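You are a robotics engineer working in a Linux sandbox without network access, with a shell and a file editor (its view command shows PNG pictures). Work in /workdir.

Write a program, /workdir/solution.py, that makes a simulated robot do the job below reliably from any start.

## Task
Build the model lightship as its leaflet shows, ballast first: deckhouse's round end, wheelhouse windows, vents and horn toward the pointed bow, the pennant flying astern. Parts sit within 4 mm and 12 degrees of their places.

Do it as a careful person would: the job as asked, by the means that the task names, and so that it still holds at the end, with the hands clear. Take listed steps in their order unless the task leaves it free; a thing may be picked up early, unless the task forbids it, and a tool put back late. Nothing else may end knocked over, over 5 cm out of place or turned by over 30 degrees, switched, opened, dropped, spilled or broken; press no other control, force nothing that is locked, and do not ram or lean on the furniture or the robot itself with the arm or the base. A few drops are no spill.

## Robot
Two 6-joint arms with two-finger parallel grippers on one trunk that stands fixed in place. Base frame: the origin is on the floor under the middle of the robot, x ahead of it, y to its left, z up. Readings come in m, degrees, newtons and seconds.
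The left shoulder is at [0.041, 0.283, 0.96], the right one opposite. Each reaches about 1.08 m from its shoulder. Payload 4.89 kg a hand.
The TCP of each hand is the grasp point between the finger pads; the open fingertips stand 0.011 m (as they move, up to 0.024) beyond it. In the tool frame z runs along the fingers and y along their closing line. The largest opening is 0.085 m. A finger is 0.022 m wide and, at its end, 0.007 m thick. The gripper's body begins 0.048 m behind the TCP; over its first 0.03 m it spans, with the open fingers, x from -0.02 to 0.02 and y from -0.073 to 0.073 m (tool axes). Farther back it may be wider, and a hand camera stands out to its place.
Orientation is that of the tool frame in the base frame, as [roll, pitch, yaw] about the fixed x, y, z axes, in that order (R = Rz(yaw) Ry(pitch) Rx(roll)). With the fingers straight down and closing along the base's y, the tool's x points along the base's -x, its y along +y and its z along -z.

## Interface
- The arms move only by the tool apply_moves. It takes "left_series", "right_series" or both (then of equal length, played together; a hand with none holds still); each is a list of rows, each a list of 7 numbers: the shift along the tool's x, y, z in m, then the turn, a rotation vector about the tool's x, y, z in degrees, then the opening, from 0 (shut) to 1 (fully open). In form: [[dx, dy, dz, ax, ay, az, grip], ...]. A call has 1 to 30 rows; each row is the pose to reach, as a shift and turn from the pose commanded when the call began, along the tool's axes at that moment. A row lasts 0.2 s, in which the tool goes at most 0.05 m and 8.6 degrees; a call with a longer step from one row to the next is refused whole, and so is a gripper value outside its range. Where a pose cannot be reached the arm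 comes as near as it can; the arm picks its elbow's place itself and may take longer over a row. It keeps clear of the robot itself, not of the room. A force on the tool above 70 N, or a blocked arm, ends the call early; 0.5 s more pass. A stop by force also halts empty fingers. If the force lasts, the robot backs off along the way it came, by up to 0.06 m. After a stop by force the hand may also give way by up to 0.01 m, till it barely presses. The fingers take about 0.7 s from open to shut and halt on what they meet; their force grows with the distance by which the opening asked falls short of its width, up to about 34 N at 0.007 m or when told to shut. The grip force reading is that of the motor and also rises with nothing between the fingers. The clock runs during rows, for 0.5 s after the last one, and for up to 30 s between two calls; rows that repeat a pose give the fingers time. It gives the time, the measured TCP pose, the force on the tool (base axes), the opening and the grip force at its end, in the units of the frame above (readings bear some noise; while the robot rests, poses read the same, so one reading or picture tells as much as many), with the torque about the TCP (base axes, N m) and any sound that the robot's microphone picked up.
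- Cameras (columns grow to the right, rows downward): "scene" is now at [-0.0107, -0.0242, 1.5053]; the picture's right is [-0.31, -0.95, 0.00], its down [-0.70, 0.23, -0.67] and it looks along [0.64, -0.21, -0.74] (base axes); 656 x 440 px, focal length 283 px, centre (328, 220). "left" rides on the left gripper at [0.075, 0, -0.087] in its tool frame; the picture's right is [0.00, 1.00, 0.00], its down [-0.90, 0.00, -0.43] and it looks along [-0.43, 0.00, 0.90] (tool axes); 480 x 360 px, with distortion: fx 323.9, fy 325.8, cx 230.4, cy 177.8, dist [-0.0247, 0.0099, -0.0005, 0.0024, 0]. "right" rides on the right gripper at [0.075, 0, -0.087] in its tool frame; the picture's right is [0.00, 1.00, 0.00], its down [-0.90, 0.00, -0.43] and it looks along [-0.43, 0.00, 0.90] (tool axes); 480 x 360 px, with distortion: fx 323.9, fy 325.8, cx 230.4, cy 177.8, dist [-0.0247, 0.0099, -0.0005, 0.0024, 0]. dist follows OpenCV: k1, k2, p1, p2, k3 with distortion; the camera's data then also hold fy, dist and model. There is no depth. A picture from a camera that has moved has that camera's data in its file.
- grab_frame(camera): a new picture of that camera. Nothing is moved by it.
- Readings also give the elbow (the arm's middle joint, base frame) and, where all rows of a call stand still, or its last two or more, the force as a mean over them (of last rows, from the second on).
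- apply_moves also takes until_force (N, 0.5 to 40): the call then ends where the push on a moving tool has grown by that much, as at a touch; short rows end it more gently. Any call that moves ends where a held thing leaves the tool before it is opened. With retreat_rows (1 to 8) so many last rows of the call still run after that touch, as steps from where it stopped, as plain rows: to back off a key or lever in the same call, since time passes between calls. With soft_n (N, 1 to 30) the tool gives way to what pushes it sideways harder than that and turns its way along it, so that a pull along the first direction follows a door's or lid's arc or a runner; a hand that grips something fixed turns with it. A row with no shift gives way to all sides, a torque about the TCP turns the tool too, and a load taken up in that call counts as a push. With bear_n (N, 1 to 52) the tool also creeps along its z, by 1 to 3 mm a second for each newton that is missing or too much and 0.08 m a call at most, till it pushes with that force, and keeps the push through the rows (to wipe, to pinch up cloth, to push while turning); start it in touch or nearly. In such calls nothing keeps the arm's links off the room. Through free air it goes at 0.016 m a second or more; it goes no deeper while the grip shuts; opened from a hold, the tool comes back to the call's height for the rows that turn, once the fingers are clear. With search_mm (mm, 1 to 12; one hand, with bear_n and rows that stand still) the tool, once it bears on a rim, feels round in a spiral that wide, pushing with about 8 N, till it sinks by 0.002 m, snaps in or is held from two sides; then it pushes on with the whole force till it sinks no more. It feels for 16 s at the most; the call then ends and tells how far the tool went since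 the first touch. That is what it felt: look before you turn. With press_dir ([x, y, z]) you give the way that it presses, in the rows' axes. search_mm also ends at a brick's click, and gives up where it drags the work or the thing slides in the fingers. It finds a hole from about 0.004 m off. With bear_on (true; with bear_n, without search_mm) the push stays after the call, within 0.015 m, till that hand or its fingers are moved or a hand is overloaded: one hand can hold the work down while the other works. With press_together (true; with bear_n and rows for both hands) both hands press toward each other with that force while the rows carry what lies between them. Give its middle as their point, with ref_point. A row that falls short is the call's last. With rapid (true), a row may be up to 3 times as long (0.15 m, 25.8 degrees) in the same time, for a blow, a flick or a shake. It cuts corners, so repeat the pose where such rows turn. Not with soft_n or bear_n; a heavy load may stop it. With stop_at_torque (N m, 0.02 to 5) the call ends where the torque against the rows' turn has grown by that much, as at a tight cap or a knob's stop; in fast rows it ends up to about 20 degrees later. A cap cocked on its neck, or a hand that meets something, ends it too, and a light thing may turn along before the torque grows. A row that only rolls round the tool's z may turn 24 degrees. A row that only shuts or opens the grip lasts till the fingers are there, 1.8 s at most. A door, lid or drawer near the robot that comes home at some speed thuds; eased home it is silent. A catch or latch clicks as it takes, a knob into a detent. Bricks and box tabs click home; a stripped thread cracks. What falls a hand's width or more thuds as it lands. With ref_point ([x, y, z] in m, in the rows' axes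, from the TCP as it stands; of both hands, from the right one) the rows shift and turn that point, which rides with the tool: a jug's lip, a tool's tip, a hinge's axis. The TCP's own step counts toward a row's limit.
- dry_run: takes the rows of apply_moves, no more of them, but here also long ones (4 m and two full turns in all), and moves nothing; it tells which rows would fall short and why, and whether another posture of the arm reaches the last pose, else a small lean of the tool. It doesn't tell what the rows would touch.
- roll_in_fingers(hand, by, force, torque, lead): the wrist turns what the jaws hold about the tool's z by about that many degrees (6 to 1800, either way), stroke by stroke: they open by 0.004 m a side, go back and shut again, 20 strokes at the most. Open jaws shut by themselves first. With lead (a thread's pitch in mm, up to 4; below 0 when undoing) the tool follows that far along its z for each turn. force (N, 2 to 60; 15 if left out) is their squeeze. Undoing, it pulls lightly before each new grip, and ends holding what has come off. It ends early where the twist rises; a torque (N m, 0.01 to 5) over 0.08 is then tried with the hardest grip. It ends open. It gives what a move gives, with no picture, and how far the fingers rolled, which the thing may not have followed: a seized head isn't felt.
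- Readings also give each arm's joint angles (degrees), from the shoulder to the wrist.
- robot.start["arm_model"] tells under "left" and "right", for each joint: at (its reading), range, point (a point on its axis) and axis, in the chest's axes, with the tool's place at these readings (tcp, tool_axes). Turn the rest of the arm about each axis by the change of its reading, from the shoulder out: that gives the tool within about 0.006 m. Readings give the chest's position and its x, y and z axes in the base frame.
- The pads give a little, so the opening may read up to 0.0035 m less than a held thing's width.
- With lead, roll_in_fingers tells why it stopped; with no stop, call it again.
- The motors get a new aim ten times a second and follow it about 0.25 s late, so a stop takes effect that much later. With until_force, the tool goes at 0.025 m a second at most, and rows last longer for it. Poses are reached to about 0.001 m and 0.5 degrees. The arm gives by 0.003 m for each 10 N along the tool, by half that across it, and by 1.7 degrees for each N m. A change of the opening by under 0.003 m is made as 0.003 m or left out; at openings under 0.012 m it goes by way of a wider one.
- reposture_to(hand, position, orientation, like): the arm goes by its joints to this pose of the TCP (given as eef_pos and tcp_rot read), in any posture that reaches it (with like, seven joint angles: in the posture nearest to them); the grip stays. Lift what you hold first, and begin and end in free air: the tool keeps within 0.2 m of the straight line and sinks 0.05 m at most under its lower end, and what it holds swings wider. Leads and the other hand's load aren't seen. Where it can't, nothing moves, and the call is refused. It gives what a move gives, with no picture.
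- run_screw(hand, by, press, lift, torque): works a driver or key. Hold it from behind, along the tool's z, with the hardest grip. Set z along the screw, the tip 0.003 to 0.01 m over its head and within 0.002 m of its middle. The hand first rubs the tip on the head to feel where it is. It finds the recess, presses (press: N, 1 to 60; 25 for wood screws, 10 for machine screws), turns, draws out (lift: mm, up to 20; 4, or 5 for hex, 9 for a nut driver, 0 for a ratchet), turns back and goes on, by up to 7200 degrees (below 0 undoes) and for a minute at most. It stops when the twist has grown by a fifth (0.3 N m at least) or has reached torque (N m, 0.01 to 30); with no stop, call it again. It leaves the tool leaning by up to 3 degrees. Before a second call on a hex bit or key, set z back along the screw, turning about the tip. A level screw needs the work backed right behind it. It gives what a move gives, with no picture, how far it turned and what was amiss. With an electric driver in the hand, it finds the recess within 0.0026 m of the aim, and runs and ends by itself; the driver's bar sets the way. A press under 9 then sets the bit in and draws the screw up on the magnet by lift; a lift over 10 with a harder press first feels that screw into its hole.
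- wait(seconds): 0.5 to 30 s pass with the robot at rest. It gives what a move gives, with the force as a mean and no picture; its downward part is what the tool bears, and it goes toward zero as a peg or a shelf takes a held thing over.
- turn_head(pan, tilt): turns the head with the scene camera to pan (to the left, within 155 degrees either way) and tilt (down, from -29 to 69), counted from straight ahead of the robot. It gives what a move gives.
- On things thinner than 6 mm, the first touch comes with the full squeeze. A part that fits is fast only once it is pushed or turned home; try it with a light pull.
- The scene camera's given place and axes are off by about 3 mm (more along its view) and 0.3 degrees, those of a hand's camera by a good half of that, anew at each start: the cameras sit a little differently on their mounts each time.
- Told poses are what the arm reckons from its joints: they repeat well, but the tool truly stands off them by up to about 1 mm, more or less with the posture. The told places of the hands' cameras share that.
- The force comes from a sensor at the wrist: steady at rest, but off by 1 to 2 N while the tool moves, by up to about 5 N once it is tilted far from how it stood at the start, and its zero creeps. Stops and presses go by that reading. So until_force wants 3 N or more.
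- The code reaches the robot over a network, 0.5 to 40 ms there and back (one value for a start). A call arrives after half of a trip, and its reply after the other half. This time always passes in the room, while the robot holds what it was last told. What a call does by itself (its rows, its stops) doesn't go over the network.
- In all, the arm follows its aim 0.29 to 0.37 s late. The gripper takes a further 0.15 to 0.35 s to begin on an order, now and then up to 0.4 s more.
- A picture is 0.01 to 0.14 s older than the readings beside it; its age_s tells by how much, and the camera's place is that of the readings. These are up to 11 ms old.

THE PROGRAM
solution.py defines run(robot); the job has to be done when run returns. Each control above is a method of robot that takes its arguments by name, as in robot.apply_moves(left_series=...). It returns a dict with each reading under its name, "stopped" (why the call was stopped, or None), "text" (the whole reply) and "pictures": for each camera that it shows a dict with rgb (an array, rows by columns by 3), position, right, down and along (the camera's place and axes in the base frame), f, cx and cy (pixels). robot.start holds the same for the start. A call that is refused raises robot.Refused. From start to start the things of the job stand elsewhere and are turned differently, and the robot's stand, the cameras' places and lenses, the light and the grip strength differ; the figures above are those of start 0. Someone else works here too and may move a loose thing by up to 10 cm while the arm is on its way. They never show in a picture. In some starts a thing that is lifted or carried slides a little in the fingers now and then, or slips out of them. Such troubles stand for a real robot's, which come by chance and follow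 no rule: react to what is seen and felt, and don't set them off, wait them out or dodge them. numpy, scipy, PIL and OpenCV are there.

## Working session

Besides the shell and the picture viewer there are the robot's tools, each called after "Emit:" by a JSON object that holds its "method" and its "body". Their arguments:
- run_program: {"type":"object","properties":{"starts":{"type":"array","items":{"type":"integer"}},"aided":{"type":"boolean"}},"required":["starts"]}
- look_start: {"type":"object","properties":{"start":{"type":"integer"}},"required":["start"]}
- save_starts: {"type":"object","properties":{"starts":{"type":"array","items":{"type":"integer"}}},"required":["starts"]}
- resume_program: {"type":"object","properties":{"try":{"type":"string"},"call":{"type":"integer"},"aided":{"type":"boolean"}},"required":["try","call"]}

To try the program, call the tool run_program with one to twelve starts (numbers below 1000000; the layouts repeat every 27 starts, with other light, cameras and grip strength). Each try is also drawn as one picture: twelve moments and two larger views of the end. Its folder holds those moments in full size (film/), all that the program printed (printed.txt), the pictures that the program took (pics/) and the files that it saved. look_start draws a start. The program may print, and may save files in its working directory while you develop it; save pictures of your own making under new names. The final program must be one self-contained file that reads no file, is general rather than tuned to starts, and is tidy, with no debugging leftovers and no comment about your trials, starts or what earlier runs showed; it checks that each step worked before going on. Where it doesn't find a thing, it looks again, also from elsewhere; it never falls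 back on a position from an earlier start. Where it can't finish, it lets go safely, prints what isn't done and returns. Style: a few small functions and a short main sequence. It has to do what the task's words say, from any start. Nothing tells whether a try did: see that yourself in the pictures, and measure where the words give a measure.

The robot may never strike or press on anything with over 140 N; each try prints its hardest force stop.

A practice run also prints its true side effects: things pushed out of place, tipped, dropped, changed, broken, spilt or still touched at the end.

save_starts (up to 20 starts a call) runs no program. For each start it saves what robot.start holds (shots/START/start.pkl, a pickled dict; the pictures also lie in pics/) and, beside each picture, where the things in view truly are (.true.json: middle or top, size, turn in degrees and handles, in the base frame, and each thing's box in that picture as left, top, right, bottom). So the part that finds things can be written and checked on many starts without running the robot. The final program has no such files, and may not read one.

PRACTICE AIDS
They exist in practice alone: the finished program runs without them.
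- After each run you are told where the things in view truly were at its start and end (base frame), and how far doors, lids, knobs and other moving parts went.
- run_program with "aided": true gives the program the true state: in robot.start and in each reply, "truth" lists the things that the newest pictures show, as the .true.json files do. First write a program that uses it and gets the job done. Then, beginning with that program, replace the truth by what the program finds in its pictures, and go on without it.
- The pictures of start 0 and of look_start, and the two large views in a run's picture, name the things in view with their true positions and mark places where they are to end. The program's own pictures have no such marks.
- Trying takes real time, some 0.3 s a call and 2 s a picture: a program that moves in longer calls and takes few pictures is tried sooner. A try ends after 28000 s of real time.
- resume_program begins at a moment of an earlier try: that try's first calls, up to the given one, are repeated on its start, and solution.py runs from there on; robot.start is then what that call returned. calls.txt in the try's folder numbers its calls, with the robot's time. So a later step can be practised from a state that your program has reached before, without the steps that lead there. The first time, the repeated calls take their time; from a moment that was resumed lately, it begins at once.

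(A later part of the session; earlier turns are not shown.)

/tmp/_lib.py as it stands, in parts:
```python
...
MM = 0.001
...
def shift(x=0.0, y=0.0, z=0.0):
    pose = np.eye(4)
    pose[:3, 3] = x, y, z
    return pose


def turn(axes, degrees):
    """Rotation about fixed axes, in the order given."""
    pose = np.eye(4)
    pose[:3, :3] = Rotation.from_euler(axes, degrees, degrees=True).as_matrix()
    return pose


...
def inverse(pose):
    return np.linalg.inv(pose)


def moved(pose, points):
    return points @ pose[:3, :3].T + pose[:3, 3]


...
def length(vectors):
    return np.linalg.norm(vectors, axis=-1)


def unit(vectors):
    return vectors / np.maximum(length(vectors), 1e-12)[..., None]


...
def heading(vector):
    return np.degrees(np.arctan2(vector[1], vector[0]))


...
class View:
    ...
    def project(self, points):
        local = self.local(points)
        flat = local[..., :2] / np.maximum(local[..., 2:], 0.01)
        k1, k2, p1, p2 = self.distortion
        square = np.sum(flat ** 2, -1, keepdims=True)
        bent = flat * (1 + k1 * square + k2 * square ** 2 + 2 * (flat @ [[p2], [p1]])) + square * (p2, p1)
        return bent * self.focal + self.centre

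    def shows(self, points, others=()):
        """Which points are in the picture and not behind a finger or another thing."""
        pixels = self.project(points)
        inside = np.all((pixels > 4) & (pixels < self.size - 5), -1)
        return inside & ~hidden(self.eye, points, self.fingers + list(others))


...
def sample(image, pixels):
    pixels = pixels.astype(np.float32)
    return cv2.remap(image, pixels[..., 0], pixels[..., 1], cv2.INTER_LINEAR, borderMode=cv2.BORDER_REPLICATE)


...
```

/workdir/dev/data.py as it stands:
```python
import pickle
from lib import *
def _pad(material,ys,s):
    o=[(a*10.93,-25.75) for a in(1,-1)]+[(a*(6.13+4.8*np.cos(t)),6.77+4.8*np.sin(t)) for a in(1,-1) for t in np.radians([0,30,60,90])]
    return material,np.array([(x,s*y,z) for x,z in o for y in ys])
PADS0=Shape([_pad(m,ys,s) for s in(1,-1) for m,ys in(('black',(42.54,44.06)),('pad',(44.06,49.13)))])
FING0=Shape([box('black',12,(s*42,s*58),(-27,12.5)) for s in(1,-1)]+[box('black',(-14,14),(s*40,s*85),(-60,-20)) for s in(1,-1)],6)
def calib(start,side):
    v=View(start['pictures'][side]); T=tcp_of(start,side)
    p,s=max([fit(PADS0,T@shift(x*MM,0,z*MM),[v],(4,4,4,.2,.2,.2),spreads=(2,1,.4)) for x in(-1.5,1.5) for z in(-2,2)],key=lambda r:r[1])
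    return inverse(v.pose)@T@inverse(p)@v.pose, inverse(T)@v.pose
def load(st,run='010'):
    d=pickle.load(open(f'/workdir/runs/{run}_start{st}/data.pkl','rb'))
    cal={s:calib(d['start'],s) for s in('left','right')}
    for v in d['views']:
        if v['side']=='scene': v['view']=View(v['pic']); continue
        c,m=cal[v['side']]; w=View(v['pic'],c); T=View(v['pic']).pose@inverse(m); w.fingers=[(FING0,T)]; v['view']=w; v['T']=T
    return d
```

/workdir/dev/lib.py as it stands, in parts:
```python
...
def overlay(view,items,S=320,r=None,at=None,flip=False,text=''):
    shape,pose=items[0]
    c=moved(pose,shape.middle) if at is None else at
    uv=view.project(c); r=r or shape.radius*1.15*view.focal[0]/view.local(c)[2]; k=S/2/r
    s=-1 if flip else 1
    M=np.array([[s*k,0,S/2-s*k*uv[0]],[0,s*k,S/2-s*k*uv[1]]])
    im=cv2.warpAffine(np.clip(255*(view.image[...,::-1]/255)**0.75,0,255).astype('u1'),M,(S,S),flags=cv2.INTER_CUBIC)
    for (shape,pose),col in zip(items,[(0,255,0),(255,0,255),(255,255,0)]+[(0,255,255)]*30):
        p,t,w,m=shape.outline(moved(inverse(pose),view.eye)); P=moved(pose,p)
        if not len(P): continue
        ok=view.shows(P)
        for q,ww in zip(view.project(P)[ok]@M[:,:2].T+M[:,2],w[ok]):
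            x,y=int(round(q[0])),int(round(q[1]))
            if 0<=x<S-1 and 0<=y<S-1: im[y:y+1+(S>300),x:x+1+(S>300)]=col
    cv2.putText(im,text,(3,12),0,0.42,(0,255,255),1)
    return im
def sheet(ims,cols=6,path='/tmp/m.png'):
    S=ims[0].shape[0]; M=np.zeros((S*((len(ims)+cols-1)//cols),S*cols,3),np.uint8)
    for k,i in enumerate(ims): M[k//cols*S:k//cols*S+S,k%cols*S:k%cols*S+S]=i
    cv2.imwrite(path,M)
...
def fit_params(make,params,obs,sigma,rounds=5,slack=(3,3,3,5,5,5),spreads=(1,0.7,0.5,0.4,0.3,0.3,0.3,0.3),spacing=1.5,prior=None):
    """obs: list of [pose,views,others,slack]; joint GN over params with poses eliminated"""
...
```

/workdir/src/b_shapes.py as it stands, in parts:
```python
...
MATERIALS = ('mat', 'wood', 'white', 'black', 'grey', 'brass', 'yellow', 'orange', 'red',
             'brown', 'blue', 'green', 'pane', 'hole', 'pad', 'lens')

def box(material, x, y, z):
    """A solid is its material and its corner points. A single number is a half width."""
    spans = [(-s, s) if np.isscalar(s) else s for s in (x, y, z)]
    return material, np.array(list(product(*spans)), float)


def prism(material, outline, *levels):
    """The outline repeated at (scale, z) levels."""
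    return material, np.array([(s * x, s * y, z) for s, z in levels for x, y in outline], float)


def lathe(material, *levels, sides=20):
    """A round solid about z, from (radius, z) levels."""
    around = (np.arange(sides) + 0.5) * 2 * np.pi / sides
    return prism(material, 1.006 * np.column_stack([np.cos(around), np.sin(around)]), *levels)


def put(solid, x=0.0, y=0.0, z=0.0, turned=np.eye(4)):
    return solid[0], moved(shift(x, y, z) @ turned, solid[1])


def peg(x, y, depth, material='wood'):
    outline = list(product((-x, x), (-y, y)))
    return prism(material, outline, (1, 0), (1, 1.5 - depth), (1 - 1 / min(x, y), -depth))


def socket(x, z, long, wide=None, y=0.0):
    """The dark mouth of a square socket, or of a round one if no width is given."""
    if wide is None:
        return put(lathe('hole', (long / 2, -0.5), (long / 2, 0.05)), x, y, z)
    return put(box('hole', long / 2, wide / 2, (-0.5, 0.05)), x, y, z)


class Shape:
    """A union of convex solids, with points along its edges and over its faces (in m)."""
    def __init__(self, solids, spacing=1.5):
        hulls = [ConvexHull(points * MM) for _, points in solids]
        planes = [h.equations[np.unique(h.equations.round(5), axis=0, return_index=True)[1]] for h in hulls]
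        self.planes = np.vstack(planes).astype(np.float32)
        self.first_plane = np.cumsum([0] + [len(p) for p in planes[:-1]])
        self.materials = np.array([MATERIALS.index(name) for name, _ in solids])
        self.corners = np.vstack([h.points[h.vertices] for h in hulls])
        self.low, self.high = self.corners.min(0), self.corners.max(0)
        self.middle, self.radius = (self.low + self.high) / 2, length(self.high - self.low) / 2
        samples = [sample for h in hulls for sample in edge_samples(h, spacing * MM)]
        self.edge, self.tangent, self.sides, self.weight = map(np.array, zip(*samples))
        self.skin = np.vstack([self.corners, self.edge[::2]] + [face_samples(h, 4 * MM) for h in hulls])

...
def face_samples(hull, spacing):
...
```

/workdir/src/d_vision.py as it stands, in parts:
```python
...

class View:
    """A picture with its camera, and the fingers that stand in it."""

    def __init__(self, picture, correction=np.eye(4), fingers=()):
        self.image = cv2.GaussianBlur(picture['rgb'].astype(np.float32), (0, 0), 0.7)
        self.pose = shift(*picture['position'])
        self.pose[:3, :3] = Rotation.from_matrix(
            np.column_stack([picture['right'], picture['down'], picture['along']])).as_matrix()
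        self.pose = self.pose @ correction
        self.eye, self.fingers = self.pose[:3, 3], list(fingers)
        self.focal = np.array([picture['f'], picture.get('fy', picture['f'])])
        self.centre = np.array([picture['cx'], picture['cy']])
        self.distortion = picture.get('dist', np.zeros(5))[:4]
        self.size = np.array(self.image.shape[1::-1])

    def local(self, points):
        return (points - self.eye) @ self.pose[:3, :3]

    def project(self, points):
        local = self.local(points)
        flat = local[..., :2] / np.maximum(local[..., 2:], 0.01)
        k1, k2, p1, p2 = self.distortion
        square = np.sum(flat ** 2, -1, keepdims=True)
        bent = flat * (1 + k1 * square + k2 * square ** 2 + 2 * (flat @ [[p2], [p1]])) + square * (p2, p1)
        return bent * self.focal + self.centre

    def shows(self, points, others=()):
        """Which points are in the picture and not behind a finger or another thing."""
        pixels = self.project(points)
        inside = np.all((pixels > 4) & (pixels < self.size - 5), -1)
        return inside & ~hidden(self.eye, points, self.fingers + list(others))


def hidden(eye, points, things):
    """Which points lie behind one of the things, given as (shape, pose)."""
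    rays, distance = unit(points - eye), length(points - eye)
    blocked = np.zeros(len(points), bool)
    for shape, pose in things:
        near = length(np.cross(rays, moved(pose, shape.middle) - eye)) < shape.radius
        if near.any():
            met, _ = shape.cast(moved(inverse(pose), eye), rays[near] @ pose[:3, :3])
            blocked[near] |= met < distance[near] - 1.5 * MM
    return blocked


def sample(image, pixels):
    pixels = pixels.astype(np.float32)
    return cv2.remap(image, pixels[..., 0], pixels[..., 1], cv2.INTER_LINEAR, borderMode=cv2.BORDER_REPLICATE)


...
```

View /tmp/m.png

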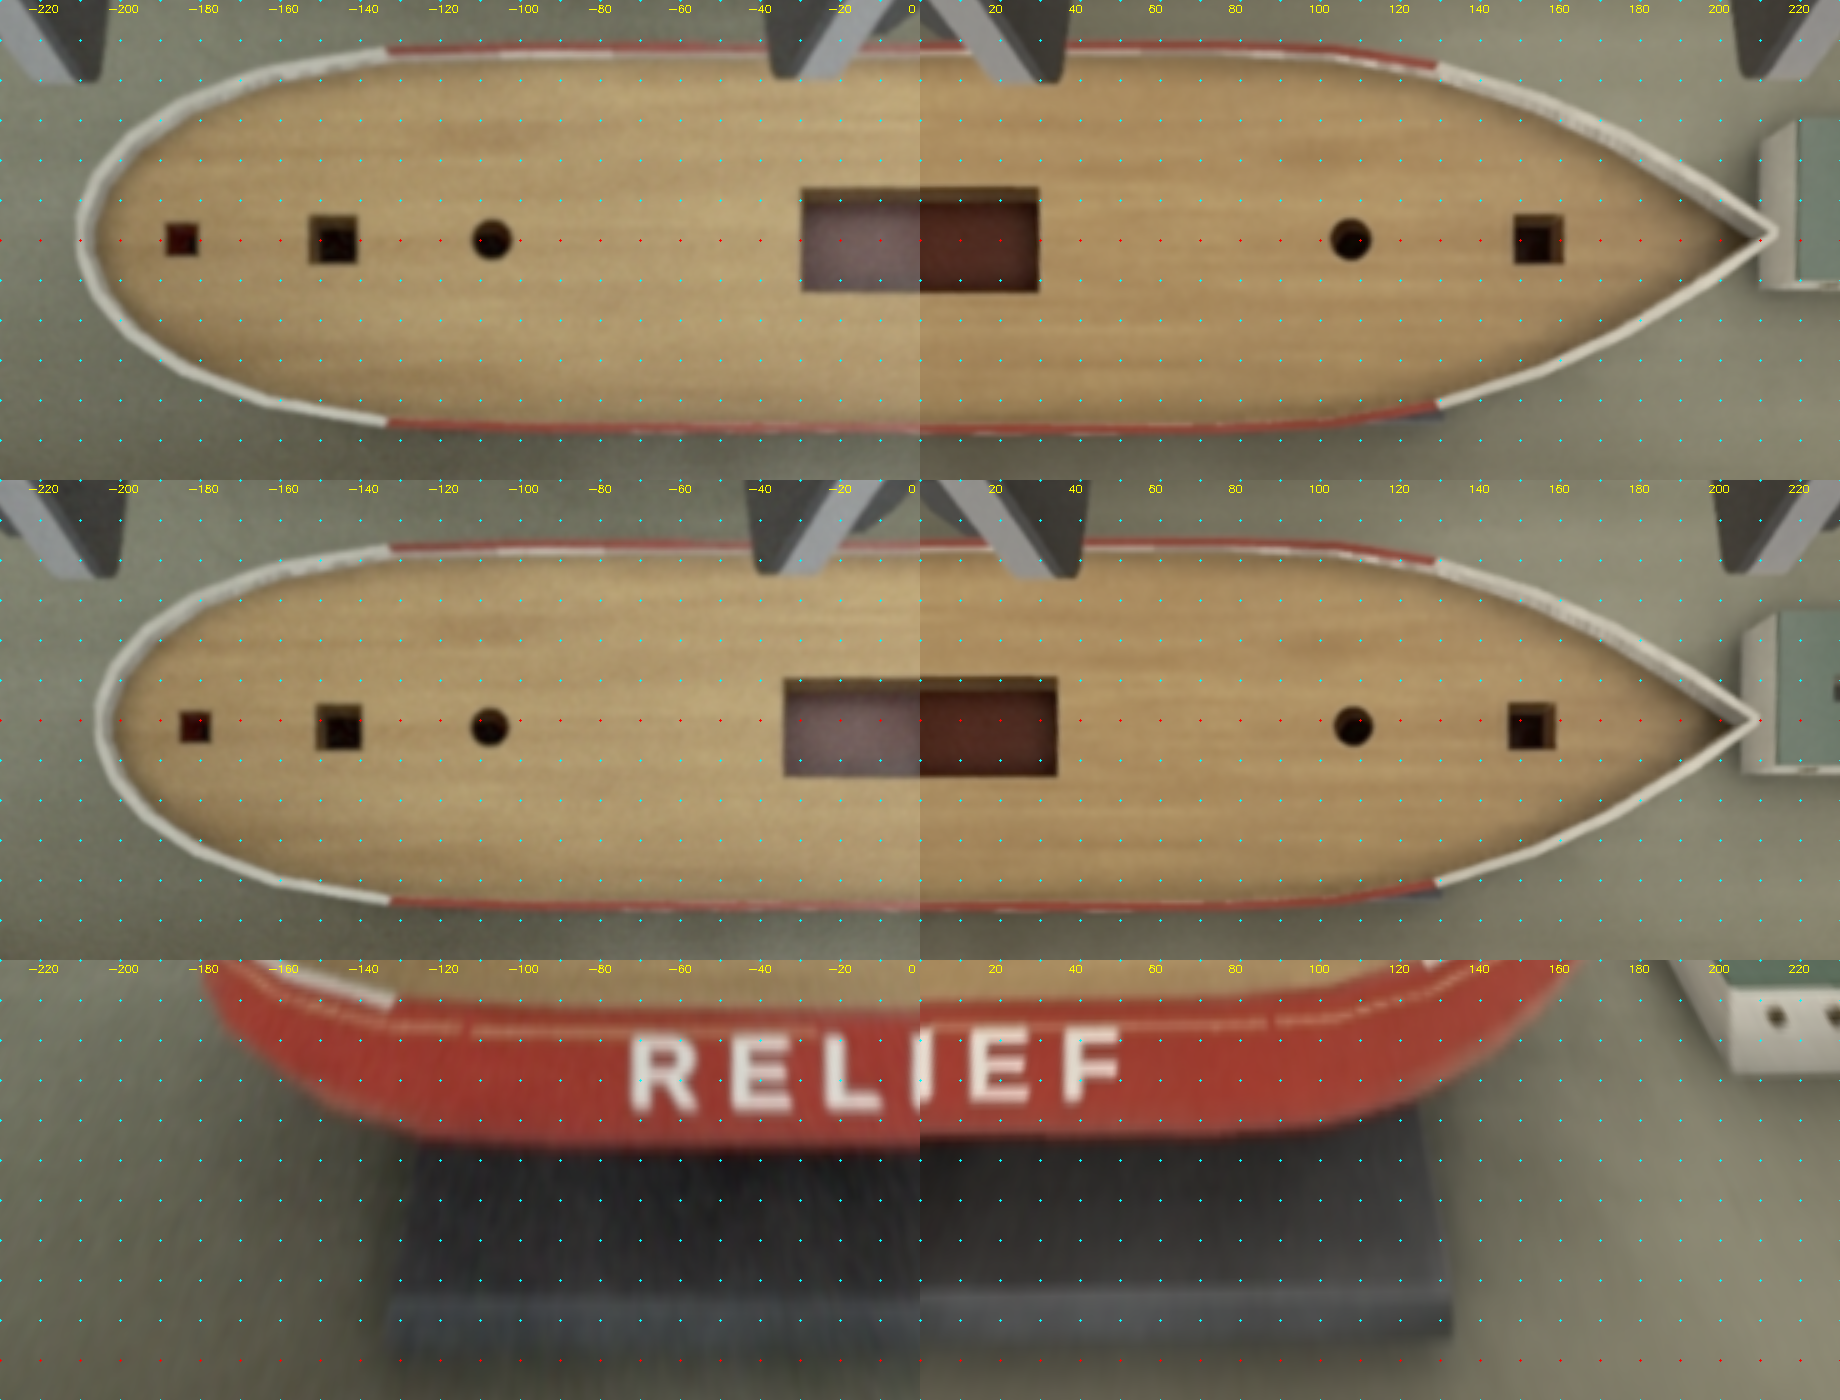

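```bash
cd /workdir && cat dev/params.json && cat > src/c_models.py <<'E'
# ---------------------------------------------------------------- the kit
# A part's origin is the middle of the face that it sits on; +x points to the bow.
# The board, with the hull and the leaflet on it, has its origin on the mat under the hull.

FORWARD, ACROSS = turn('y', 90), turn('x', 90)
MAT_THICKNESS, RACK_TOP, RACK_LINE, DECK = 6, 20, -120, 80


def mirrored(points):
    return [(x, side * y) for x, y in points for side in (1, -1)]


def lifeboat_ring(long, wide, z):
    return [(long * x, side * wide * (1 - abs(x) ** 2.37), z) for x in np.linspace(-1, 1, 9) for side in (1, -1)]


@dataclass(eq=False)
class Kind:
    """A sort of part.

    grips: where it can be held, as (centre, closing axis, width); axis 'r' is any across z.
    symmetry: how many turns about z look alike (0 for a round part).
    depth: how far it goes into its seat.
    """
    name: str
    solids: list
    grips: list
    symmetry: int
    depth: float

    @cached_property
    def shape(self):
        return Shape(self.solids)


BALLAST = Kind('ballast', [prism('grey', mirrored([(-29.8, 12.8), (29.8, 12.8)]), (1, 0), (1, 31.6))],
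               [((0, 0, 26), 'y', 26), ((0, 0, 26), 'x', 60), ((0, 0, 16), 'y', 26), ((0, 0, 16), 'x', 60)], 2, 16)

HOUSE_OUTLINE = mirrored([(-85, 25), (68, 25), (79, 19), (85, 7.7)])
DECKHOUSE = Kind('deckhouse', [
    prism('white', HOUSE_OUTLINE, (1, 0), (1, 28.1)), prism('green', HOUSE_OUTLINE, (1, 28.1), (1, 30)),
    socket(62, 30, 14.3, 14.3), socket(29, 30, 8.3, 8.3), socket(4, 30, 12), socket(-22, 30, 8.3, 8.3),
    socket(-59, 30, 16.3, 8.3), box('brown', (-15.5, -4.5), 25.1, (2, 24)), box('hole', 30.2, 13.2, (-0.05, 0.5)),
    *(put(lathe('pane', (3, -25.1), (3, 25.1), sides=8), x, 0, 19, ACROSS) for x in (-70, -50, -30, 10, 30, 50))],
    [((x, 0, 20), 'y', 50) for x in (0, -25, 25, -50, 50)], 1, 16)

VENT = Kind('cowl vent', [
    peg(4, 4, 11.5), lathe('white', (6.8, 0), (6.8, 1), (6.3, 2)), lathe('white', (6.3, 1), (6.3, 28.3)),
    put(lathe('white', (8.9, 7.1), (8.2, 0.5), (6.3, -4.9), (2.5, -7.4)), 0, 0, 28.3, FORWARD),
    put(lathe('red', (7.6, 6), (7.6, 7.2)), 0, 0, 28.3, FORWARD)],
    [((0, 0, 28.3), 'x', 14.6), ((4, 0, 28.3), 'y', 17.8), ((0, 0, 10), 'r', 13.2)], 1, 11.5)

LIFEBOAT = Kind('lifeboat', [
    peg(8, 4, 12), box('brown', 12.8, 6.8, (0, 3.9)),
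    ('white', np.array(lifeboat_ring(24.4, 10.4, 15) + lifeboat_ring(21.8, 8.3, 6) + [(19.5, 0, 3.4), (-19.5, 0, 3.4)])),
    ('orange', np.array(lifeboat_ring(24.4, 10.4, 15) + [(20.3, 0, 19.6), (-20.3, 0, 19.6)]))],
    [((0, 0, 14), 'y', 20.8), ((0, 0, 14), 'x', 48.8)], 2, 12)

FUNNEL = Kind('funnel', [
    lathe('wood', (5.9, 0), (5.9, -10.3), (4.9, -11.8)), lathe('yellow', (11.3, 0), (11.3, 1.4), (10.4, 3.4)),
    lathe('yellow', (10.4, 1), (10.4, 45.7)), lathe('black', (10.4, 45.7), (11.2, 60))],
    [((0, 0, 55), 'r', 22.5), ((0, 0, 28), 'r', 21)], 0, 12)

WHEELHOUSE = Kind('wheelhouse', [
    peg(7, 7, 12.4), box('white', 15.8, 17.7, (0, 24.8)), box('brown', 18, 20, (24.8, 35.2)),
    socket(0, 35.2, 8.3, 8.3), box('brown', (-15.9, 0), 5.6, (0.4, 21.8)),
    *(box('pane', (0, 15.9), (y - 4, y + 4), (12, 21.3)) for y in (-10.5, 0, 10.5)),
    *(box('pane', (x - 4, x + 4), 17.8, (12, 21.3)) for x in (8, -2))],
    [((0, 0, 30), 'y', 40), ((0, 0, 30), 'x', 36), ((0, 0, 12), 'y', 35.6), ((0, 0, 12), 'x', 31.8)], 1, 12)

HORN = Kind('fog horn', [
    peg(4, 4, 8.9, 'brass'), box('brass', 5.7, 5.7, (0, 11.6)),
    *(put(solid, 0, 0, 16.2, FORWARD) for solid in (
        lathe('brass', (4.2, -8.1), (4.2, 6.2)), lathe('brass', (4.2, 6.2), (5, 13)),
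        lathe('brass', (5, 13), (8.8, 20.1)), lathe('black', (8.2, 19.6), (8.2, 20.2))))],
    [((0, 0, 8), 'y', 11.8), ((6, 0, 16.2), 'x', 28.3)], 1, 9)

PENNANT = Kind('pennant', [
    peg(4, 4, 11.7), box('white', 5.9, 5.9, (0, 15.7)), lathe('wood', (2, 15.7), (2, 62.4), sides=10),
    lathe('brass', (1, 60.6), (2.4, 62), (2.4, 64), (1, 65.4), sides=10),
    ('blue', np.array([(x, y, z) for x, z in ((-2, 41.8), (-2, 59.9), (-34, 49.6)) for y in (-0.6, 0.6)]))],
    [((0, 0, 11), 'y', 11.8), ((0, 0, 11), 'x', 11.8)], 1, 12)

WINDLASS = Kind('windlass', [
    peg(6, 6, 12), box('black', 10.7, 12.7, (0, 3.5)),
    box('black', 7.7, (9, 11.7), (3.5, 24.3)), box('black', 7.7, (-11.7, -9), (3.5, 24.3)),
    *(put(solid, 0, 0, 16.7, ACROSS) for solid in (
        lathe('brass', (5.8, -9), (5.8, 9)), lathe('green', (8.4, 4.9), (8.4, 7.1)),
        lathe('green', (8.4, -7.1), (8.4, -4.9))))],
    [((0, 0, 17), 'y', 23.8), ((0, 0, 16.7), 'x', 16.9), ((0, 0, 2), 'x', 21.6)], 2, 12)

SKYLIGHT = Kind('skylight', [
    peg(6, 6, 12), box('brown', 15.8, 13.8, (0, 12)),
    ('brown', np.array([(x, y, z) for x in (-16.7, 16.7) for y, z in ((-14.6, 12), (14.6, 12), (0, 19.6))])),
    *(('pane', np.array([(a * x, b * y, 19.6 - 0.52 * y + t) for x, y, t in product((2.5, 13.5), (3.2, 12.2), (-0.5, 0.3))]))
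      for a, b in product((1, -1), (1, -1)))],
    [((0, 0, 12), 'y', 29.6), ((0, 0, 13), 'x', 33.6)], 2, 12)

MAST = Kind('mast', [
    lathe('wood', (5, 0), (5, -15.5), (4, -17)), lathe('brass', (6.6, 0), (6.6, 3.9)),
    lathe('yellow', (5.8, 3.9), (5.5, 100.7)), lathe('brass', (7.9, 100.7), (7.9, 103.8)),
    lathe('wood', (4, 103.8), (4, 114), (3, 115.5))],
    [((0, 0, 102), 'r', 15.8), ((0, 0, 70), 'r', 11.4)], 0, 17)

LANTERN = Kind('lantern', [
    lathe('black', (11.5, 0), (11.5, 13.6)), lathe('lens', (10.7, 13.6), (10.7, 25.4)),
    lathe('black', (12, 25.4), (12, 26.9), (4, 32.8)), lathe('black', (4, 32.8), (2, 37), sides=10)],
    [((0, 0, 24), 'r', 24), ((0, 0, 8), 'r', 23)], 0, 11.5)

# The leaflet's steps: (kind, the step that it sits on or None for the hull, x and z of its seat there).
STEPS = [(BALLAST, None, 0, DECK - 16), (DECKHOUSE, None, 0, DECK),
         (VENT, 1, 29, 30), (VENT, 1, -22, 30), (LIFEBOAT, 1, -59, 30),
         (FUNNEL, 1, 4, 30), (WHEELHOUSE, 1, 62, 30), (HORN, 6, 0, 35.2),
         (PENNANT, None, -186, DECK), (WINDLASS, None, 155, DECK), (SKYLIGHT, None, -148, DECK),
         (MAST, None, 108, DECK), (MAST, None, -108, DECK), (LANTERN, 11, 0, 103.8), (LANTERN, 12, 0, 103.8)]

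# The racks' sockets: x, length, width (None if round), and the kinds that stand in them.
RACK_SOCKETS = [(-370, 10, None, [MAST]), (380, 10, None, [MAST]), (325, 12, None, [FUNNEL]),
                (268, 14.2, 14.2, [WHEELHOUSE]), (-160, 16.2, 8.2, [LIFEBOAT]),
                *((x, 12.2, 12.2, [SKYLIGHT, WINDLASS]) for x in (-237, 140)),
                *((x, 8.2, 8.2, [VENT, HORN, PENNANT]) for x in (-300, -90, 80, 200))]

STERN = [(-133, 46.5, 82), (-163, 41, 84), (-184, 33, 85), (-199, 23, 86), (-207, 12, 86), (-210, 0, 86)]
BOW = [(130, 42, 83), (155, 33, 86), (183, 19, 89), (210, 0, 91)]
DECK_OUTLINE = mirrored([point[:2] for point in STERN + BOW] + [(-100, 48), (70, 48), (105, 46)])


def rim(start, end, side):
    return 'white', np.array([(x - inset * np.sign(x), side * (y - inset), z) for x, y, top in (start, end)
                              for inset in (0, 2.5) for z in (DECK, top)])


DECK_SOCKETS = [socket(-186, DECK, 8.2, 8.2), socket(-148, DECK, 12.2, 12.2), socket(-108, DECK, 10),
                socket(0, DECK, 60.3, 26.3), socket(108, DECK, 10), socket(155, DECK, 12.2, 12.2)]
RACKS = [box('wood', span, (RACK_LINE - 14, RACK_LINE + 14), (0, RACK_TOP)) for span in ((-390.5, -70), (60, 400.5))]
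RACKS += [socket(x, RACK_TOP, long, wide, RACK_LINE) for x, long, wide, _ in RACK_SOCKETS]
MAT = box('mat', 420, (-200, 320), (-MAT_THICKNESS, 0))
HULL = [prism('wood', DECK_OUTLINE, (0.99, DECK - 1), (0.99, DECK)), box('black', 133, 50, (0, 12)),
        box('black', 110, 25, (12, 40)),
        ('red', np.array([(a * x, b * y, z) for a, b, z in ((1, 1.02, DECK - 1), (0.95, 0.98, 50), (0.85, 0.5, 28))
                          for x, y in DECK_OUTLINE])),
        *(rim(*pair, side) for end in (STERN, BOW) for pair in zip(end, end[1:]) for side in (1, -1))]
LEAFLET = 'paper', np.array([(x, y, z) for x in (-212, 212) for y, z in ((103, 0), (325, 268), (330, 268), (330, 0))])

BOARD_PIECES = [Shape([MAT], 8), Shape(RACKS, 4), Shape(HULL + DECK_SOCKETS, 4), Shape([LEAFLET], 8)]
LANDMARKS = Shape(DECK_SOCKETS + RACKS + [MAT])


E
sed -i "s/'hole', 'pad', 'lens')/'hole', 'pad', 'lens', 'paper')/" src/b_shapes.py
cat > /tmp/a.py <<'E'
import sys; sys.path.insert(0,'dev')
from data import *
Hs=pickle.load(open('/tmp/Hs.pkl','rb')); d=load(4); H=Hs[4]
for s in BOARD_PIECES: print(len(s.planes),len(s.edge),len(s.skin))
vs=[v['view'] for v in d['views'] if v['tag'] in('hull','survey')]
ims=[]
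for i in(3,4,5,9,14,15):
    v=vs[i]; ims.append(overlay(v,[(s,H) for s in BOARD_PIECES[::-1]],480,240,v.eye+v.pose[:3,2],True))
v=d['views'][0]['view']; ims.append(overlay(v,[(s,H) for s in BOARD_PIECES[::-1]],480,100,moved(H,np.array([0,0,.1]))))
ims.append(overlay(v,[(s,H) for s in BOARD_PIECES[::-1]],480,200,moved(H,np.array([0,0,.1]))))
sheet(ims,4)
E
python3 /tmp/a.py
```

```text
{"cowl vent": {"p": 3.99, "d": 11.11, "fr": 6.73, "fh": 0.41, "r": 6.26, "hz": 28.49, "mx": 7.11, "mr": 8.92, "r2": 8.17, "x2": 0.53, "r3": 6.33, "x3": -4.9, "xb": -7.39, "rr": 7.63}, "wheelhouse": {"p": 7.0, "d": 12.41, "bx": 15.83, "by": 17.68, "h": 24.82, "rx": 17.94, "ry": 19.94, "H": 35.14, "s": 8.3, "ww": 3.98, "wp": 10.5, "w0": 11.95, "w1": 21.26, "sx": 7.97, "sp": 9.98, "dw": 5.56, "d0": 0.43, "d1": 21.84}, "ship funnel": {"p": 5.89, "d": 11.54, "fr": 11.32, "fh": 1.41, "r": 10.4, "b": 45.71, "H": 59.94, "tr": 11.2, "rz": 31.0}, "fog horn": {"p": 4.05, "d": 8.8, "c": 5.61, "h": 11.39, "z": 16.2, "r": 4.15, "x0": -8.1, "x1": 6.23, "x2": 13.04, "r2": 4.95, "x3": 20.09, "r3": 8.78, "ri": 8.27}, "windlass": {"p": 5.97, "d": 11.94, "bx": 10.69, "by": 12.71, "bh": 3.46, "cx": 7.69, "c0": 9.03, "c1": 11.64, "H": 24.3, "z": 16.67, "r": 5.81, "gr": 8.45, "g0": 4.92, "g1": 7.09}, "skylight": {"p": 6.0, "d": 12.02, "bx": 15.8, "by": 13.76, "h": 12.03, "rx": 16.71, "ry": 14.59, "H": 19.54, "x0": 2.49, "x1": 13.51, "y0": 3.24, "y1": 12.18}, "deckhouse": {"W": 25.01, "H": 29.96, "xa": 67.88, "xb": 78.88, "yb": 18.99, "yc": 7.68, "x1": 61.94, "x2": 28.92, "x3": 3.97, "x4": -21.91, "x5": -58.98, "s1": 14.32, "s2": 8.31, "s3": 12.07, "s5": 16.51, "g": 1.89, "dx": -10.17, "dw": 5.54, "pz": 18.87, "pr": 2.97, "p0": -70.15, "rx": -0.16}, "lifeboat": {"px": 7.98, "py": 4.04, "d": 11.85, "cx": 12.75, "cy":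 6.81, "ch": 3.85, "L": 24.43, "W": 10.4, "h": 15.07, "H": 19.63, "k": 19.47, "rl": 20.32, "m": 8.29, "mz": 5.99, "ml": 21.81, "e": 2.37}, "blue pennant": {"p": 4.09, "d": 11.49, "b": 5.89, "h": 15.71, "r": 2.0, "H": 65.37, "br": 2.37, "fx": 34.09, "f0": 41.81, "f1": 59.88, "fz": 49.61}, "ballast block": {"L": 29.68, "W": 12.77, "H": 31.67, "c": 1.2, "cb": 0.74}, "mast": {"p": 4.95, "d": 16.68, "cr": 6.63, "ch": 3.87, "r": 5.83, "r2": 5.48, "t0": 100.7, "t1": 103.75, "tr": 7.9, "H": 115.5, "pr": 3.98}, "masthead lantern": {"r": 11.5, "h": 13.58, "g": 10.7, "h2": 25.36, "cr": 11.97, "h3": 26.87, "r4": 4.05, "h4": 32.84, "H": 36.95, "r5": 2.07, "s": 4.6}}6 684 55971
126 1208 5079
296 3362 19488
6 428 26581
```

View /tmp/m.png

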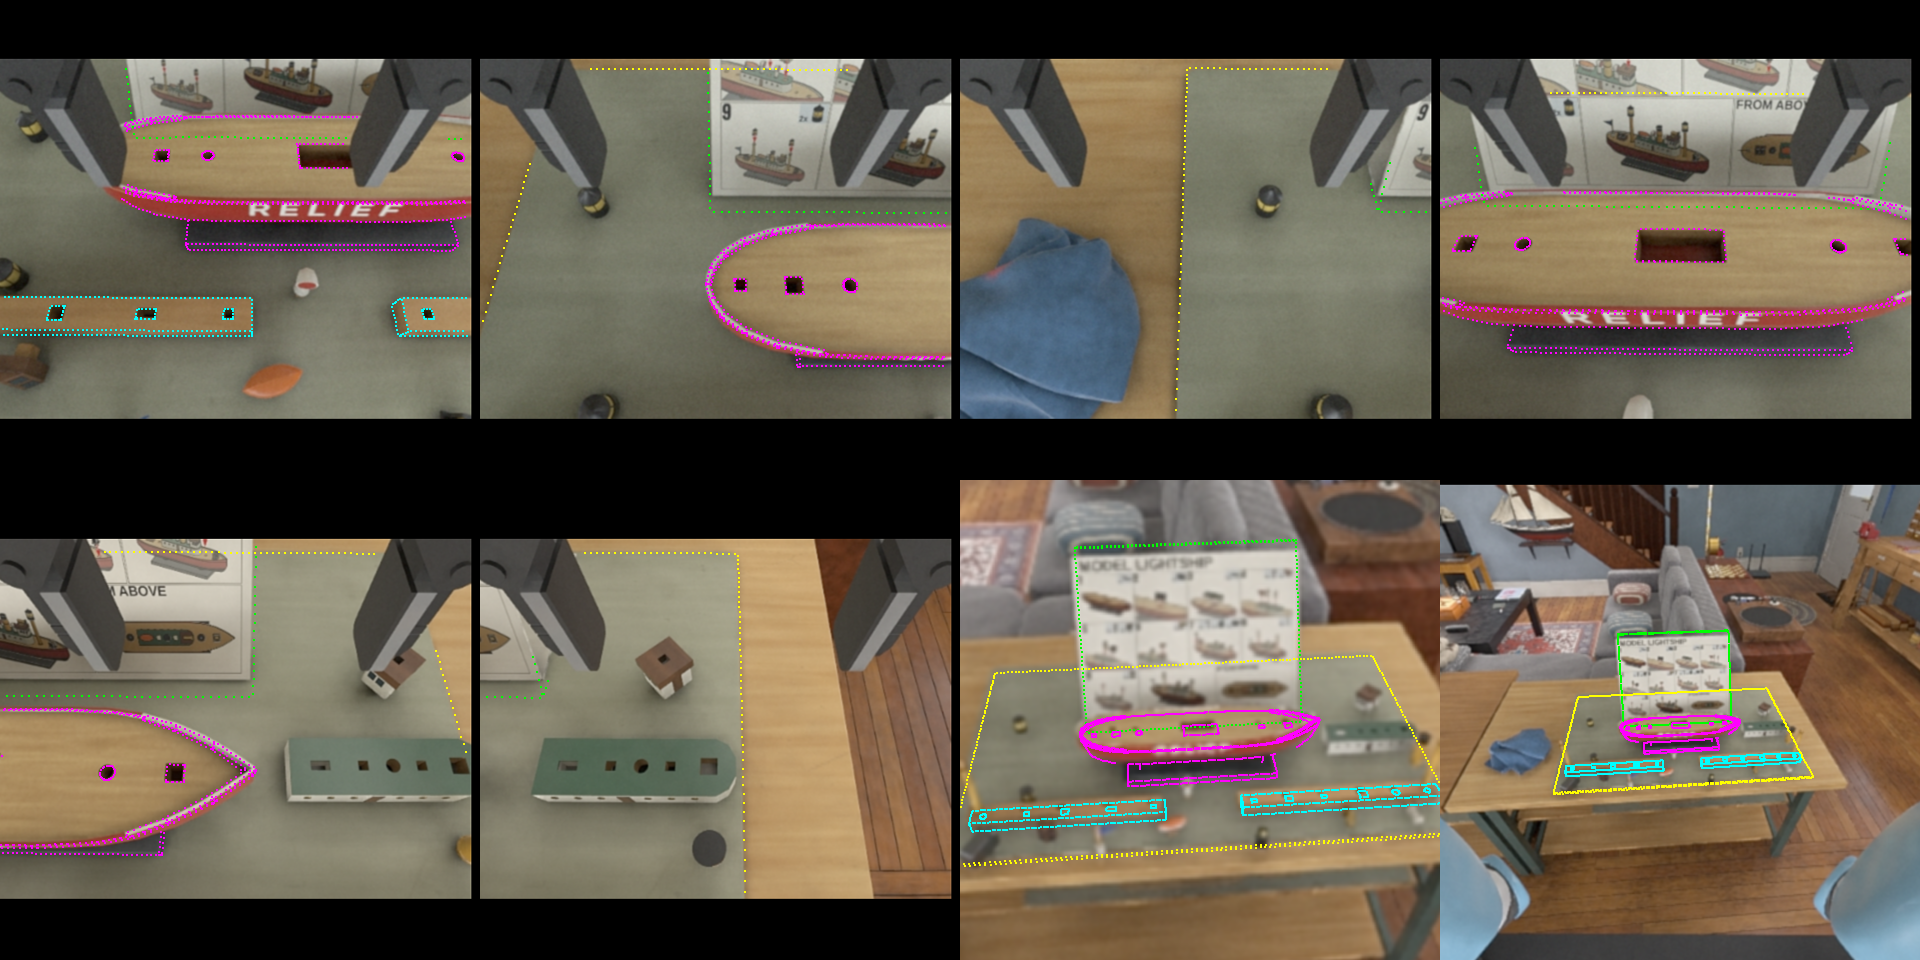

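```bash
cd /workdir && cat > /tmp/a.py <<'E'
import sys; sys.path.insert(0,'dev')
from data import *
Hs=pickle.load(open('/tmp/Hs.pkl','rb'))
def leaf(X=210,y0=122,y1=325,z1=266): return [('paper',np.array([(x,y,z) for x in(-X,X) for y,z in((y0,0),(y1,z1),(y1+2,z1-2),(y0+3,0))]))]
obs=[]
for s in(0,4,5,6):
    d=load(s); obs.append([Hs[s],[v['view'] for v in d['views'] if v['tag'] in('hull','survey','scene')],[(BOARD_PIECES[2],Hs[s])],(.05,.05,.05,.01,.01,.01),Hs[s]])
print(fit_params(leaf,dict(X=210,y0=122,y1=325,z1=266),obs,20.,6,spreads=(6,5,4,3,2,1),spacing=5))
for s in(0,4,5,6):
    d=load(s); H=Hs[s]
    for side in('left','right'):
        out=[]
        for v in d['views']:
            if v['side']!=side: continue
            w=v['view']; g=np.stack(np.meshgrid(np.arange(-410,411,15),np.arange(-190,310,15),[0]),-1).reshape(-1,3)*MM; P=moved(H,g)
            ok=w.shows(P,[(b,H) for b in BOARD_PIECES[1:]])
            if ok.sum()>50: out.append(np.percentile(sample(w.image,w.project(P[ok])[None])[0],60,axis=0))
        out=np.array(out); print(s,side,np.median(out,0),np.log(out[:,1]).std().round(3),np.log(out[:,0]/out[:,1]).std().round(3),np.log(out[:,2]/out[:,1]).std().round(3),out[:,1].min(),out[:,1].max())
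E
python3 /tmp/a.py
```

```text
({'X': 210.66, 'y0': 122.55, 'y1': 267.43, 'z1': 290.87}, array([0.05, 0.04, 1.15, 0.58]), array([0.77, 0.75, 0.76, 0.78]))
0 left [101.91  94.12  71.11] 0.052 0.013 0.011 84.369644 105.19125
0 right [117.17 113.54  91.31] 0.109 0.01 0.009 77.7645 139.65692
4 left [90.16 90.63 73.76] 0.066 0.016 0.011 80.54747 104.099556
4 right [103.    99.    77.26] 0.089 0.011 0.013 83.437775 123.33317
5 left [102.78 100.41  78.13] 0.067 0.013 0.008 77.70511 113.0681
5 right [106.73 104.45  83.13] 0.102 0.013 0.009 82.92614 126.43571
6 left [104.58 103.25  84.01] 0.062 0.019 0.009 88.40317 116.06617
6 right [102.17 101.65  83.4 ] 0.082 0.012 0.008 83.93427 118.28437
```

```bash
cd /workdir && sed -i 's/for x in (-212, 212) for y, z in ((103, 0), (325, 268), (330, 268), (330, 0))/for x in (-211, 211) for y, z in ((122.5, 0), (267, 291), (272, 291), (300, 0))/' src/c_models.py && cat >> dev/data.py <<'E'
KINDS={'ballast block':BALLAST,'deckhouse':DECKHOUSE,'cowl vent':VENT,'wheelhouse':WHEELHOUSE,'ship funnel':FUNNEL,'fog horn':HORN,'windlass':WINDLASS,'skylight':SKYLIGHT,'lifeboat':LIFEBOAT,'blue pennant':PENNANT,'mast':MAST,'masthead lantern':LANTERN}
def truth_poses(t):
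    k=KINDS[t['name']]; out=[]
    for a in ([0] if t['tilt']==0 else range(0,360,15)):
        for ya in ([0] if t['tilt']<60 else range(0,360,15)):
            R=turn('z',a)@turn('y',t['tilt'])@turn('z',-a+ya)
            if t['tilt']>=60 and abs(R[2,0])<.9:
                R=turn('z',t['yaw']-heading(R[:3,0]))@R
                if a: continue
            elif t['tilt']<60: R=turn('z',t['yaw']-heading(R[:3,0]))@R
            out.append(shift(*t['centre'])@R@shift(*-k.shape.middle))
    return out
E
cat > /tmp/a.py <<'E'
import sys; sys.path.insert(0,'dev')
from data import *
Hs=pickle.load(open('/tmp/Hs.pkl','rb'))
GT={}; ims=[]
for s in(0,4,5,6):
    d=load(s); H=Hs[s]; GT[s]=[]; board=[(b,H) for b in BOARD_PIECES[1:]]
    for t in d['start']['truth']:
        if t['name'] not in KINDS: continue
        k=KINDS[t['name']]; c=np.array(t['centre'])
        vs=[v['view'] for v in d['views'] if v['tag']==t['name'] and length(v['view'].project(c)-v['view'].centre)<15]
        C=truth_poses(t)
        if len(C)>1: C=sorted(C,key=lambda p:-fit(k.shape,p,vs[:2],(1,1,1,4,4,4),board,spreads=(1,))[1])[:4]
        p,sc=max([fit(k.shape,p,vs,(1,1,1,3,3,3),board) for p in C],key=lambda r:r[1])
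        GT[s].append((t['name'],p))
        if t['tilt']: print(s,t['name'],t['tilt'],round(sc,2),p[2,:3]); ims.append(overlay(vs[0],[(k.shape,p)],240,flip=True))
pickle.dump((Hs,GT),open('dev/gt.pkl','wb')); sheet(ims,8)
E
time python3 /tmp/a.py
```

```text
0 deckhouse 4 0.84 [-0.06 -0.01  1.  ]
0 lifeboat 77 0.76 [ 0.01 -0.98  0.22]
0 wheelhouse 86 0.83 [ 1.   -0.    0.07]
0 fog horn 90 0.69 [0.07 1.   0.01]
4 skylight 85 0.69 [ 1.   -0.    0.09]
4 cowl vent 90 0.83 [0.24 0.97 0.02]
4 fog horn 43 0.77 [-0.69  0.    0.73]
5 lifeboat 77 0.74 [ 0.02 -0.97  0.22]
5 fog horn 43 0.71 [-0.69 -0.03  0.73]
6 skylight 46 0.7 [0.72 0.   0.69]
6 fog horn 43 0.75 [-0.69 -0.02  0.73]
real	0m23.685s
user	0m26.188s
sys	0m0.236s
```

View /tmp/m.png

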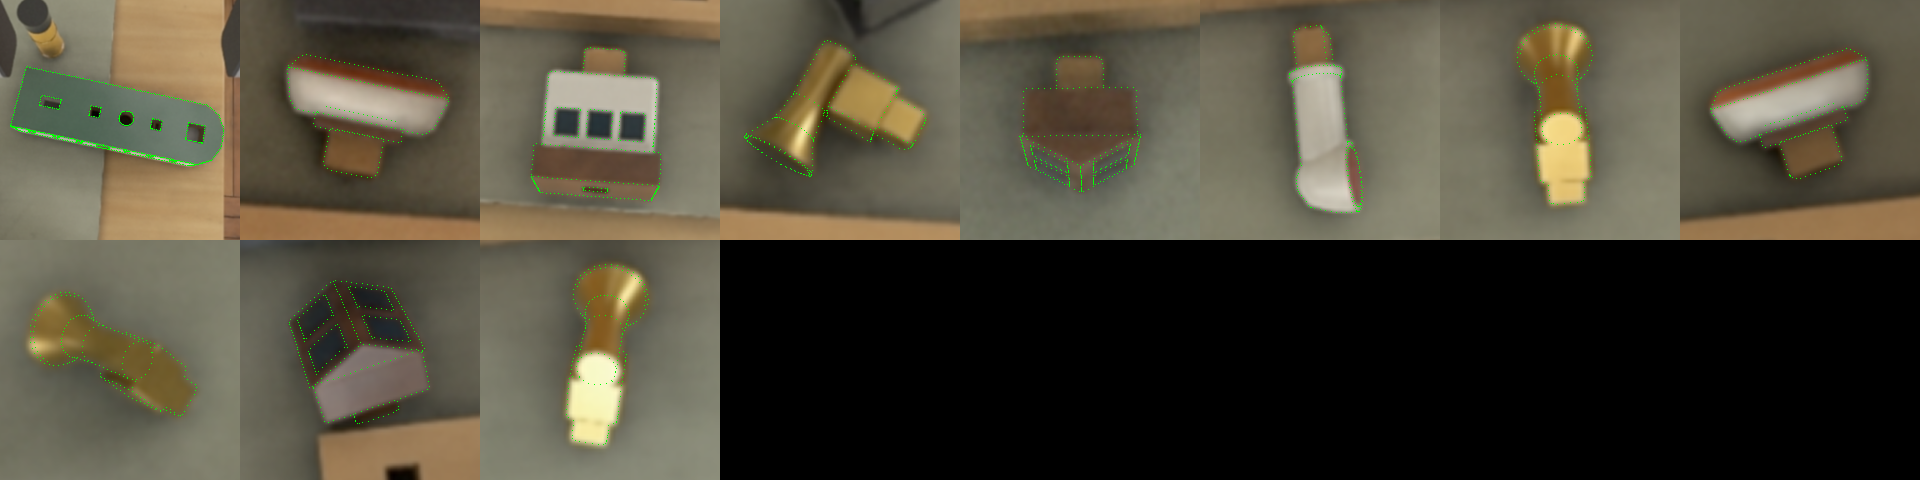

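```bash
cd /workdir && python3 - <<'E'
s=open('src/d_vision.py').read()
a=s.index('class View:'); b=s.index('def hidden(')
s=s[:a]+'''class View:
    """A picture, freed of distortion, with its camera and the fingers that stand in it."""

    def __init__(self, picture, correction=np.eye(4), fingers=()):
        self.focal, self.centre = picture['f'], np.array([picture['cx'], picture['cy']])
        self.size = np.array(picture['rgb'].shape[1::-1])
        lens = np.array([[self.focal, 0, picture['cx']], [0, self.focal, picture['cy']], [0, 0, 1]])
        told = lens.copy()
        told[1, 1] = picture.get('fy', self.focal)
        maps = cv2.initUndistortRectifyMap(told, np.array(picture.get('dist', np.zeros(5)), float), None,
                                           lens, self.size.tolist(), cv2.CV_32FC1)
        self.image = sample(cv2.GaussianBlur(picture['rgb'].astype(np.float32), (0, 0), 0.6), np.dstack(maps[:2]))
        self.pose = camera_pose(picture) @ correction
        self.eye, self.fingers = self.pose[:3, 3], list(fingers)

    def local(self, points):
        return (points - self.eye) @ self.pose[:3, :3]

    def project(self, points):
        local = self.local(points)
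        return local[..., :2] / np.maximum(local[..., 2:], 0.01) * self.focal + self.centre

    def rays(self, pixels):
        flat = (pixels - self.centre) / self.focal
        return unit(flat @ self.pose[:3, :2].T + self.pose[:3, 2])

    def shows(self, points, others=()):
        """Which points are in the picture and not behind a finger or another thing."""
        pixels = self.project(points)
        inside = np.all((pixels > 4) & (pixels < self.size - 5), -1)
        met, _ = cast(self.eye, unit(points - self.eye), self.fingers + list(others))
        return inside & (met > length(points - self.eye) - 1.5 * MM)


def camera_pose(picture):
    pose = shift(*picture['position'])
    pose[:3, :3] = Rotation.from_matrix(np.column_stack([picture[k] for k in ('right', 'down', 'along')])).as_matrix()
    return pose


def cast(eye, rays, things):
    """Distance and material of what the rays meet first among things, given as (shape, pose)."""
    distance, material = np.full(len(rays), np.inf), np.full(len(rays), -1)
    for shape, pose in things:
        origin, local = moved(inverse(pose), eye), rays @ pose[:3, :3] + 1e-12
        low, high = (shape.low - origin) / local, (shape.high - origin) / local
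        near = np.flatnonzero(np.minimum(low, high).max(1) < np.maximum(low, high).min(1))
        if len(near):
            met, what = shape.cast(origin, local[near])
            first = met < distance[near]
            distance[near[first]], material[near[first]] = met[first], what[first]
    return distance, material


'''+s[s.index('def sample('):]
s=s.replace('view.focal[0]','view.focal')
open('src/d_vision.py','w').write(s)
s=open('dev/lib.py').read().replace('view.focal[0]','view.focal'); open('dev/lib.py','w').write(s)
s=open('src/b_shapes.py').read().replace("face_samples(h, 4 * MM)","face_samples(h, 2.5 * spacing * MM)"); open('src/b_shapes.py','w').write(s)
E
cat > /tmp/a.py <<'E'
import sys; sys.path.insert(0,'dev')
from data import *
Hs,GT=pickle.load(open('dev/gt.pkl','rb'))
TABLE=Shape([box('wood',(-440,480),(-225,340),(-30,-6))],30)
rows=[]; rng=np.random.default_rng(0)
for s in(0,4,5,6):
    d=load(s); H=Hs[s]; things=[(b,H) for b in BOARD_PIECES+[TABLE]]+[(KINDS[n].shape,p) for n,p in GT[s]]
    for v in d['views']:
        if v['side']=='scene': continue
        w=v['view']; px=np.stack(np.meshgrid(np.arange(0,480,2),np.arange(0,360,2)),-1); R=w.rays(px.reshape(-1,2))
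        dist,m=cast(w.eye,R,things); db,_=cast(w.eye,R,things[:5]); part=dist<db; f,_=cast(w.eye,R,w.fingers); f=cv2.dilate((f<1).reshape(180,240).astype('u1'),np.ones((7,7)))
        m=m.reshape(180,240); m[f>0]=-1; im=w.image[::2,::2]
        if (m==0).sum()<2000: continue
        ref=np.median(im[m==0],0); L=np.log(im+6)-np.log(ref+6)
        m2=m.copy(); m2[part.reshape(180,240)&(m==1)]=len(MATERIALS)
        for k in range(len(MATERIALS)+1):
            mask=(m2==k)
            if k not in(0,1): mask&=part.reshape(180,240)
            idx=np.flatnonzero(mask)
            if k in (0,1): idx=rng.permutation(idx)[:300]
            rows.append(np.column_stack([L.reshape(-1,3)[idx],np.full(len(idx),k),np.full(len(idx),s)]))
X=np.vstack(rows); np.save('/tmp/col.npy',X)
F=np.column_stack([X[:,1],X[:,0]-X[:,1],X[:,2]-X[:,1]])
ims=[]
for k,n in enumerate(MATERIALS+('peg',)):
    f=F[X[:,3]==k]
    if len(f)<10: continue
    print(f'{n:7s}',len(f),np.median(f,0),f.std(0),np.corrcoef(f.T)[[0,0,1],[1,2,2]])
    im=np.zeros((240,480,3),'u1')
    for j,(a,b,ra,rb) in enumerate([(1,2,(-.7,1.1),(-1.1,.9)),(2,0,(-1.1,.9),(-2,1.2))]):
        h=np.histogram2d(f[:,b],f[:,a],240,[rb,ra])[0][::-1]; im[:,j*240:j*240+240]=(255*np.log1p(h)/np.log1p(h.max()))[...,None]
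        cv2.circle(im,(int(j*240-ra[0]/(ra[1]-ra[0])*240),int(240+rb[0]/(rb[1]-rb[0])*240)),2,(0,0,255))
    cv2.putText(im,n,(3,15),0,.5,(0,255,255)); im[-1]=99; im[:,-1]=99; ims.append(im)
ims+=[ims[0]*0]*(-len(ims)%4)
cv2.imwrite('/tmp/m.png',np.vstack([np.hstack(ims[i:i+4]) for i in range(0,len(ims),4)]))
E
time python3 /tmp/a.py
```

```text
mat     74100 [ 0. -0.  0.] [0.2  0.05 0.03] [-0.38  0.45 -0.42]
wood    74100 [ 0.09  0.23 -0.25] [0.2  0.07 0.05] [-0.45  0.16 -0.19]
white   78636 [0.34 0.01 0.1 ] [0.22 0.04 0.03] [-0.27  0.64 -0.52]
black   50054 [-0.83  0.01  0.09] [0.41 0.06 0.15] [-0.05  0.12 -0.73]
grey    42364 [-0.37 -0.02  0.15] [0.22 0.04 0.05] [-0.04  0.58 -0.42]
brass   28679 [-0.28  0.23 -0.56] [0.38 0.1  0.22] [-0.54  0.51 -0.87]
yellow  41982 [ 0.12  0.27 -0.69] [0.2  0.04 0.14] [-0.37 -0.07 -0.76]
orange  12490 [-0.17  0.61 -0.38] [0.3  0.13 0.16] [-0.44  0.37 -0.91]
red     1913 [-0.59  0.76  0.01] [0.4  0.31 0.05] [-0.91  0.78 -0.72]
brown   52923 [-0.57  0.25 -0.06] [0.29 0.08 0.1 ] [-0.64  0.65 -0.79]
blue    3438 [-0.24 -0.15  0.48] [0.17 0.16 0.17] [ 0.3  -0.46 -0.89]
green   144209 [-0.22 -0.22  0.02] [0.15 0.06 0.05] [0.4  0.74 0.22]
pane    11413 [-0.8  -0.02  0.14] [0.41 0.13 0.12] [ 0.05 -0.19 -0.76]
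hole    11636 [-1.07  0.1  -0.13] [0.47 0.16 0.16] [-0.47  0.45 -0.73]
lens    3964 [ 0.04  0.13 -0.41] [0.33 0.02 0.1 ] [-0.21 -0.14 -0.65]
peg     16598 [-0.15  0.27 -0.27] [0.39 0.06 0.11] [-0.34  0.32 -0.86]
real	0m58.344s
user	1m49.540s
sys	0m1.016s
```

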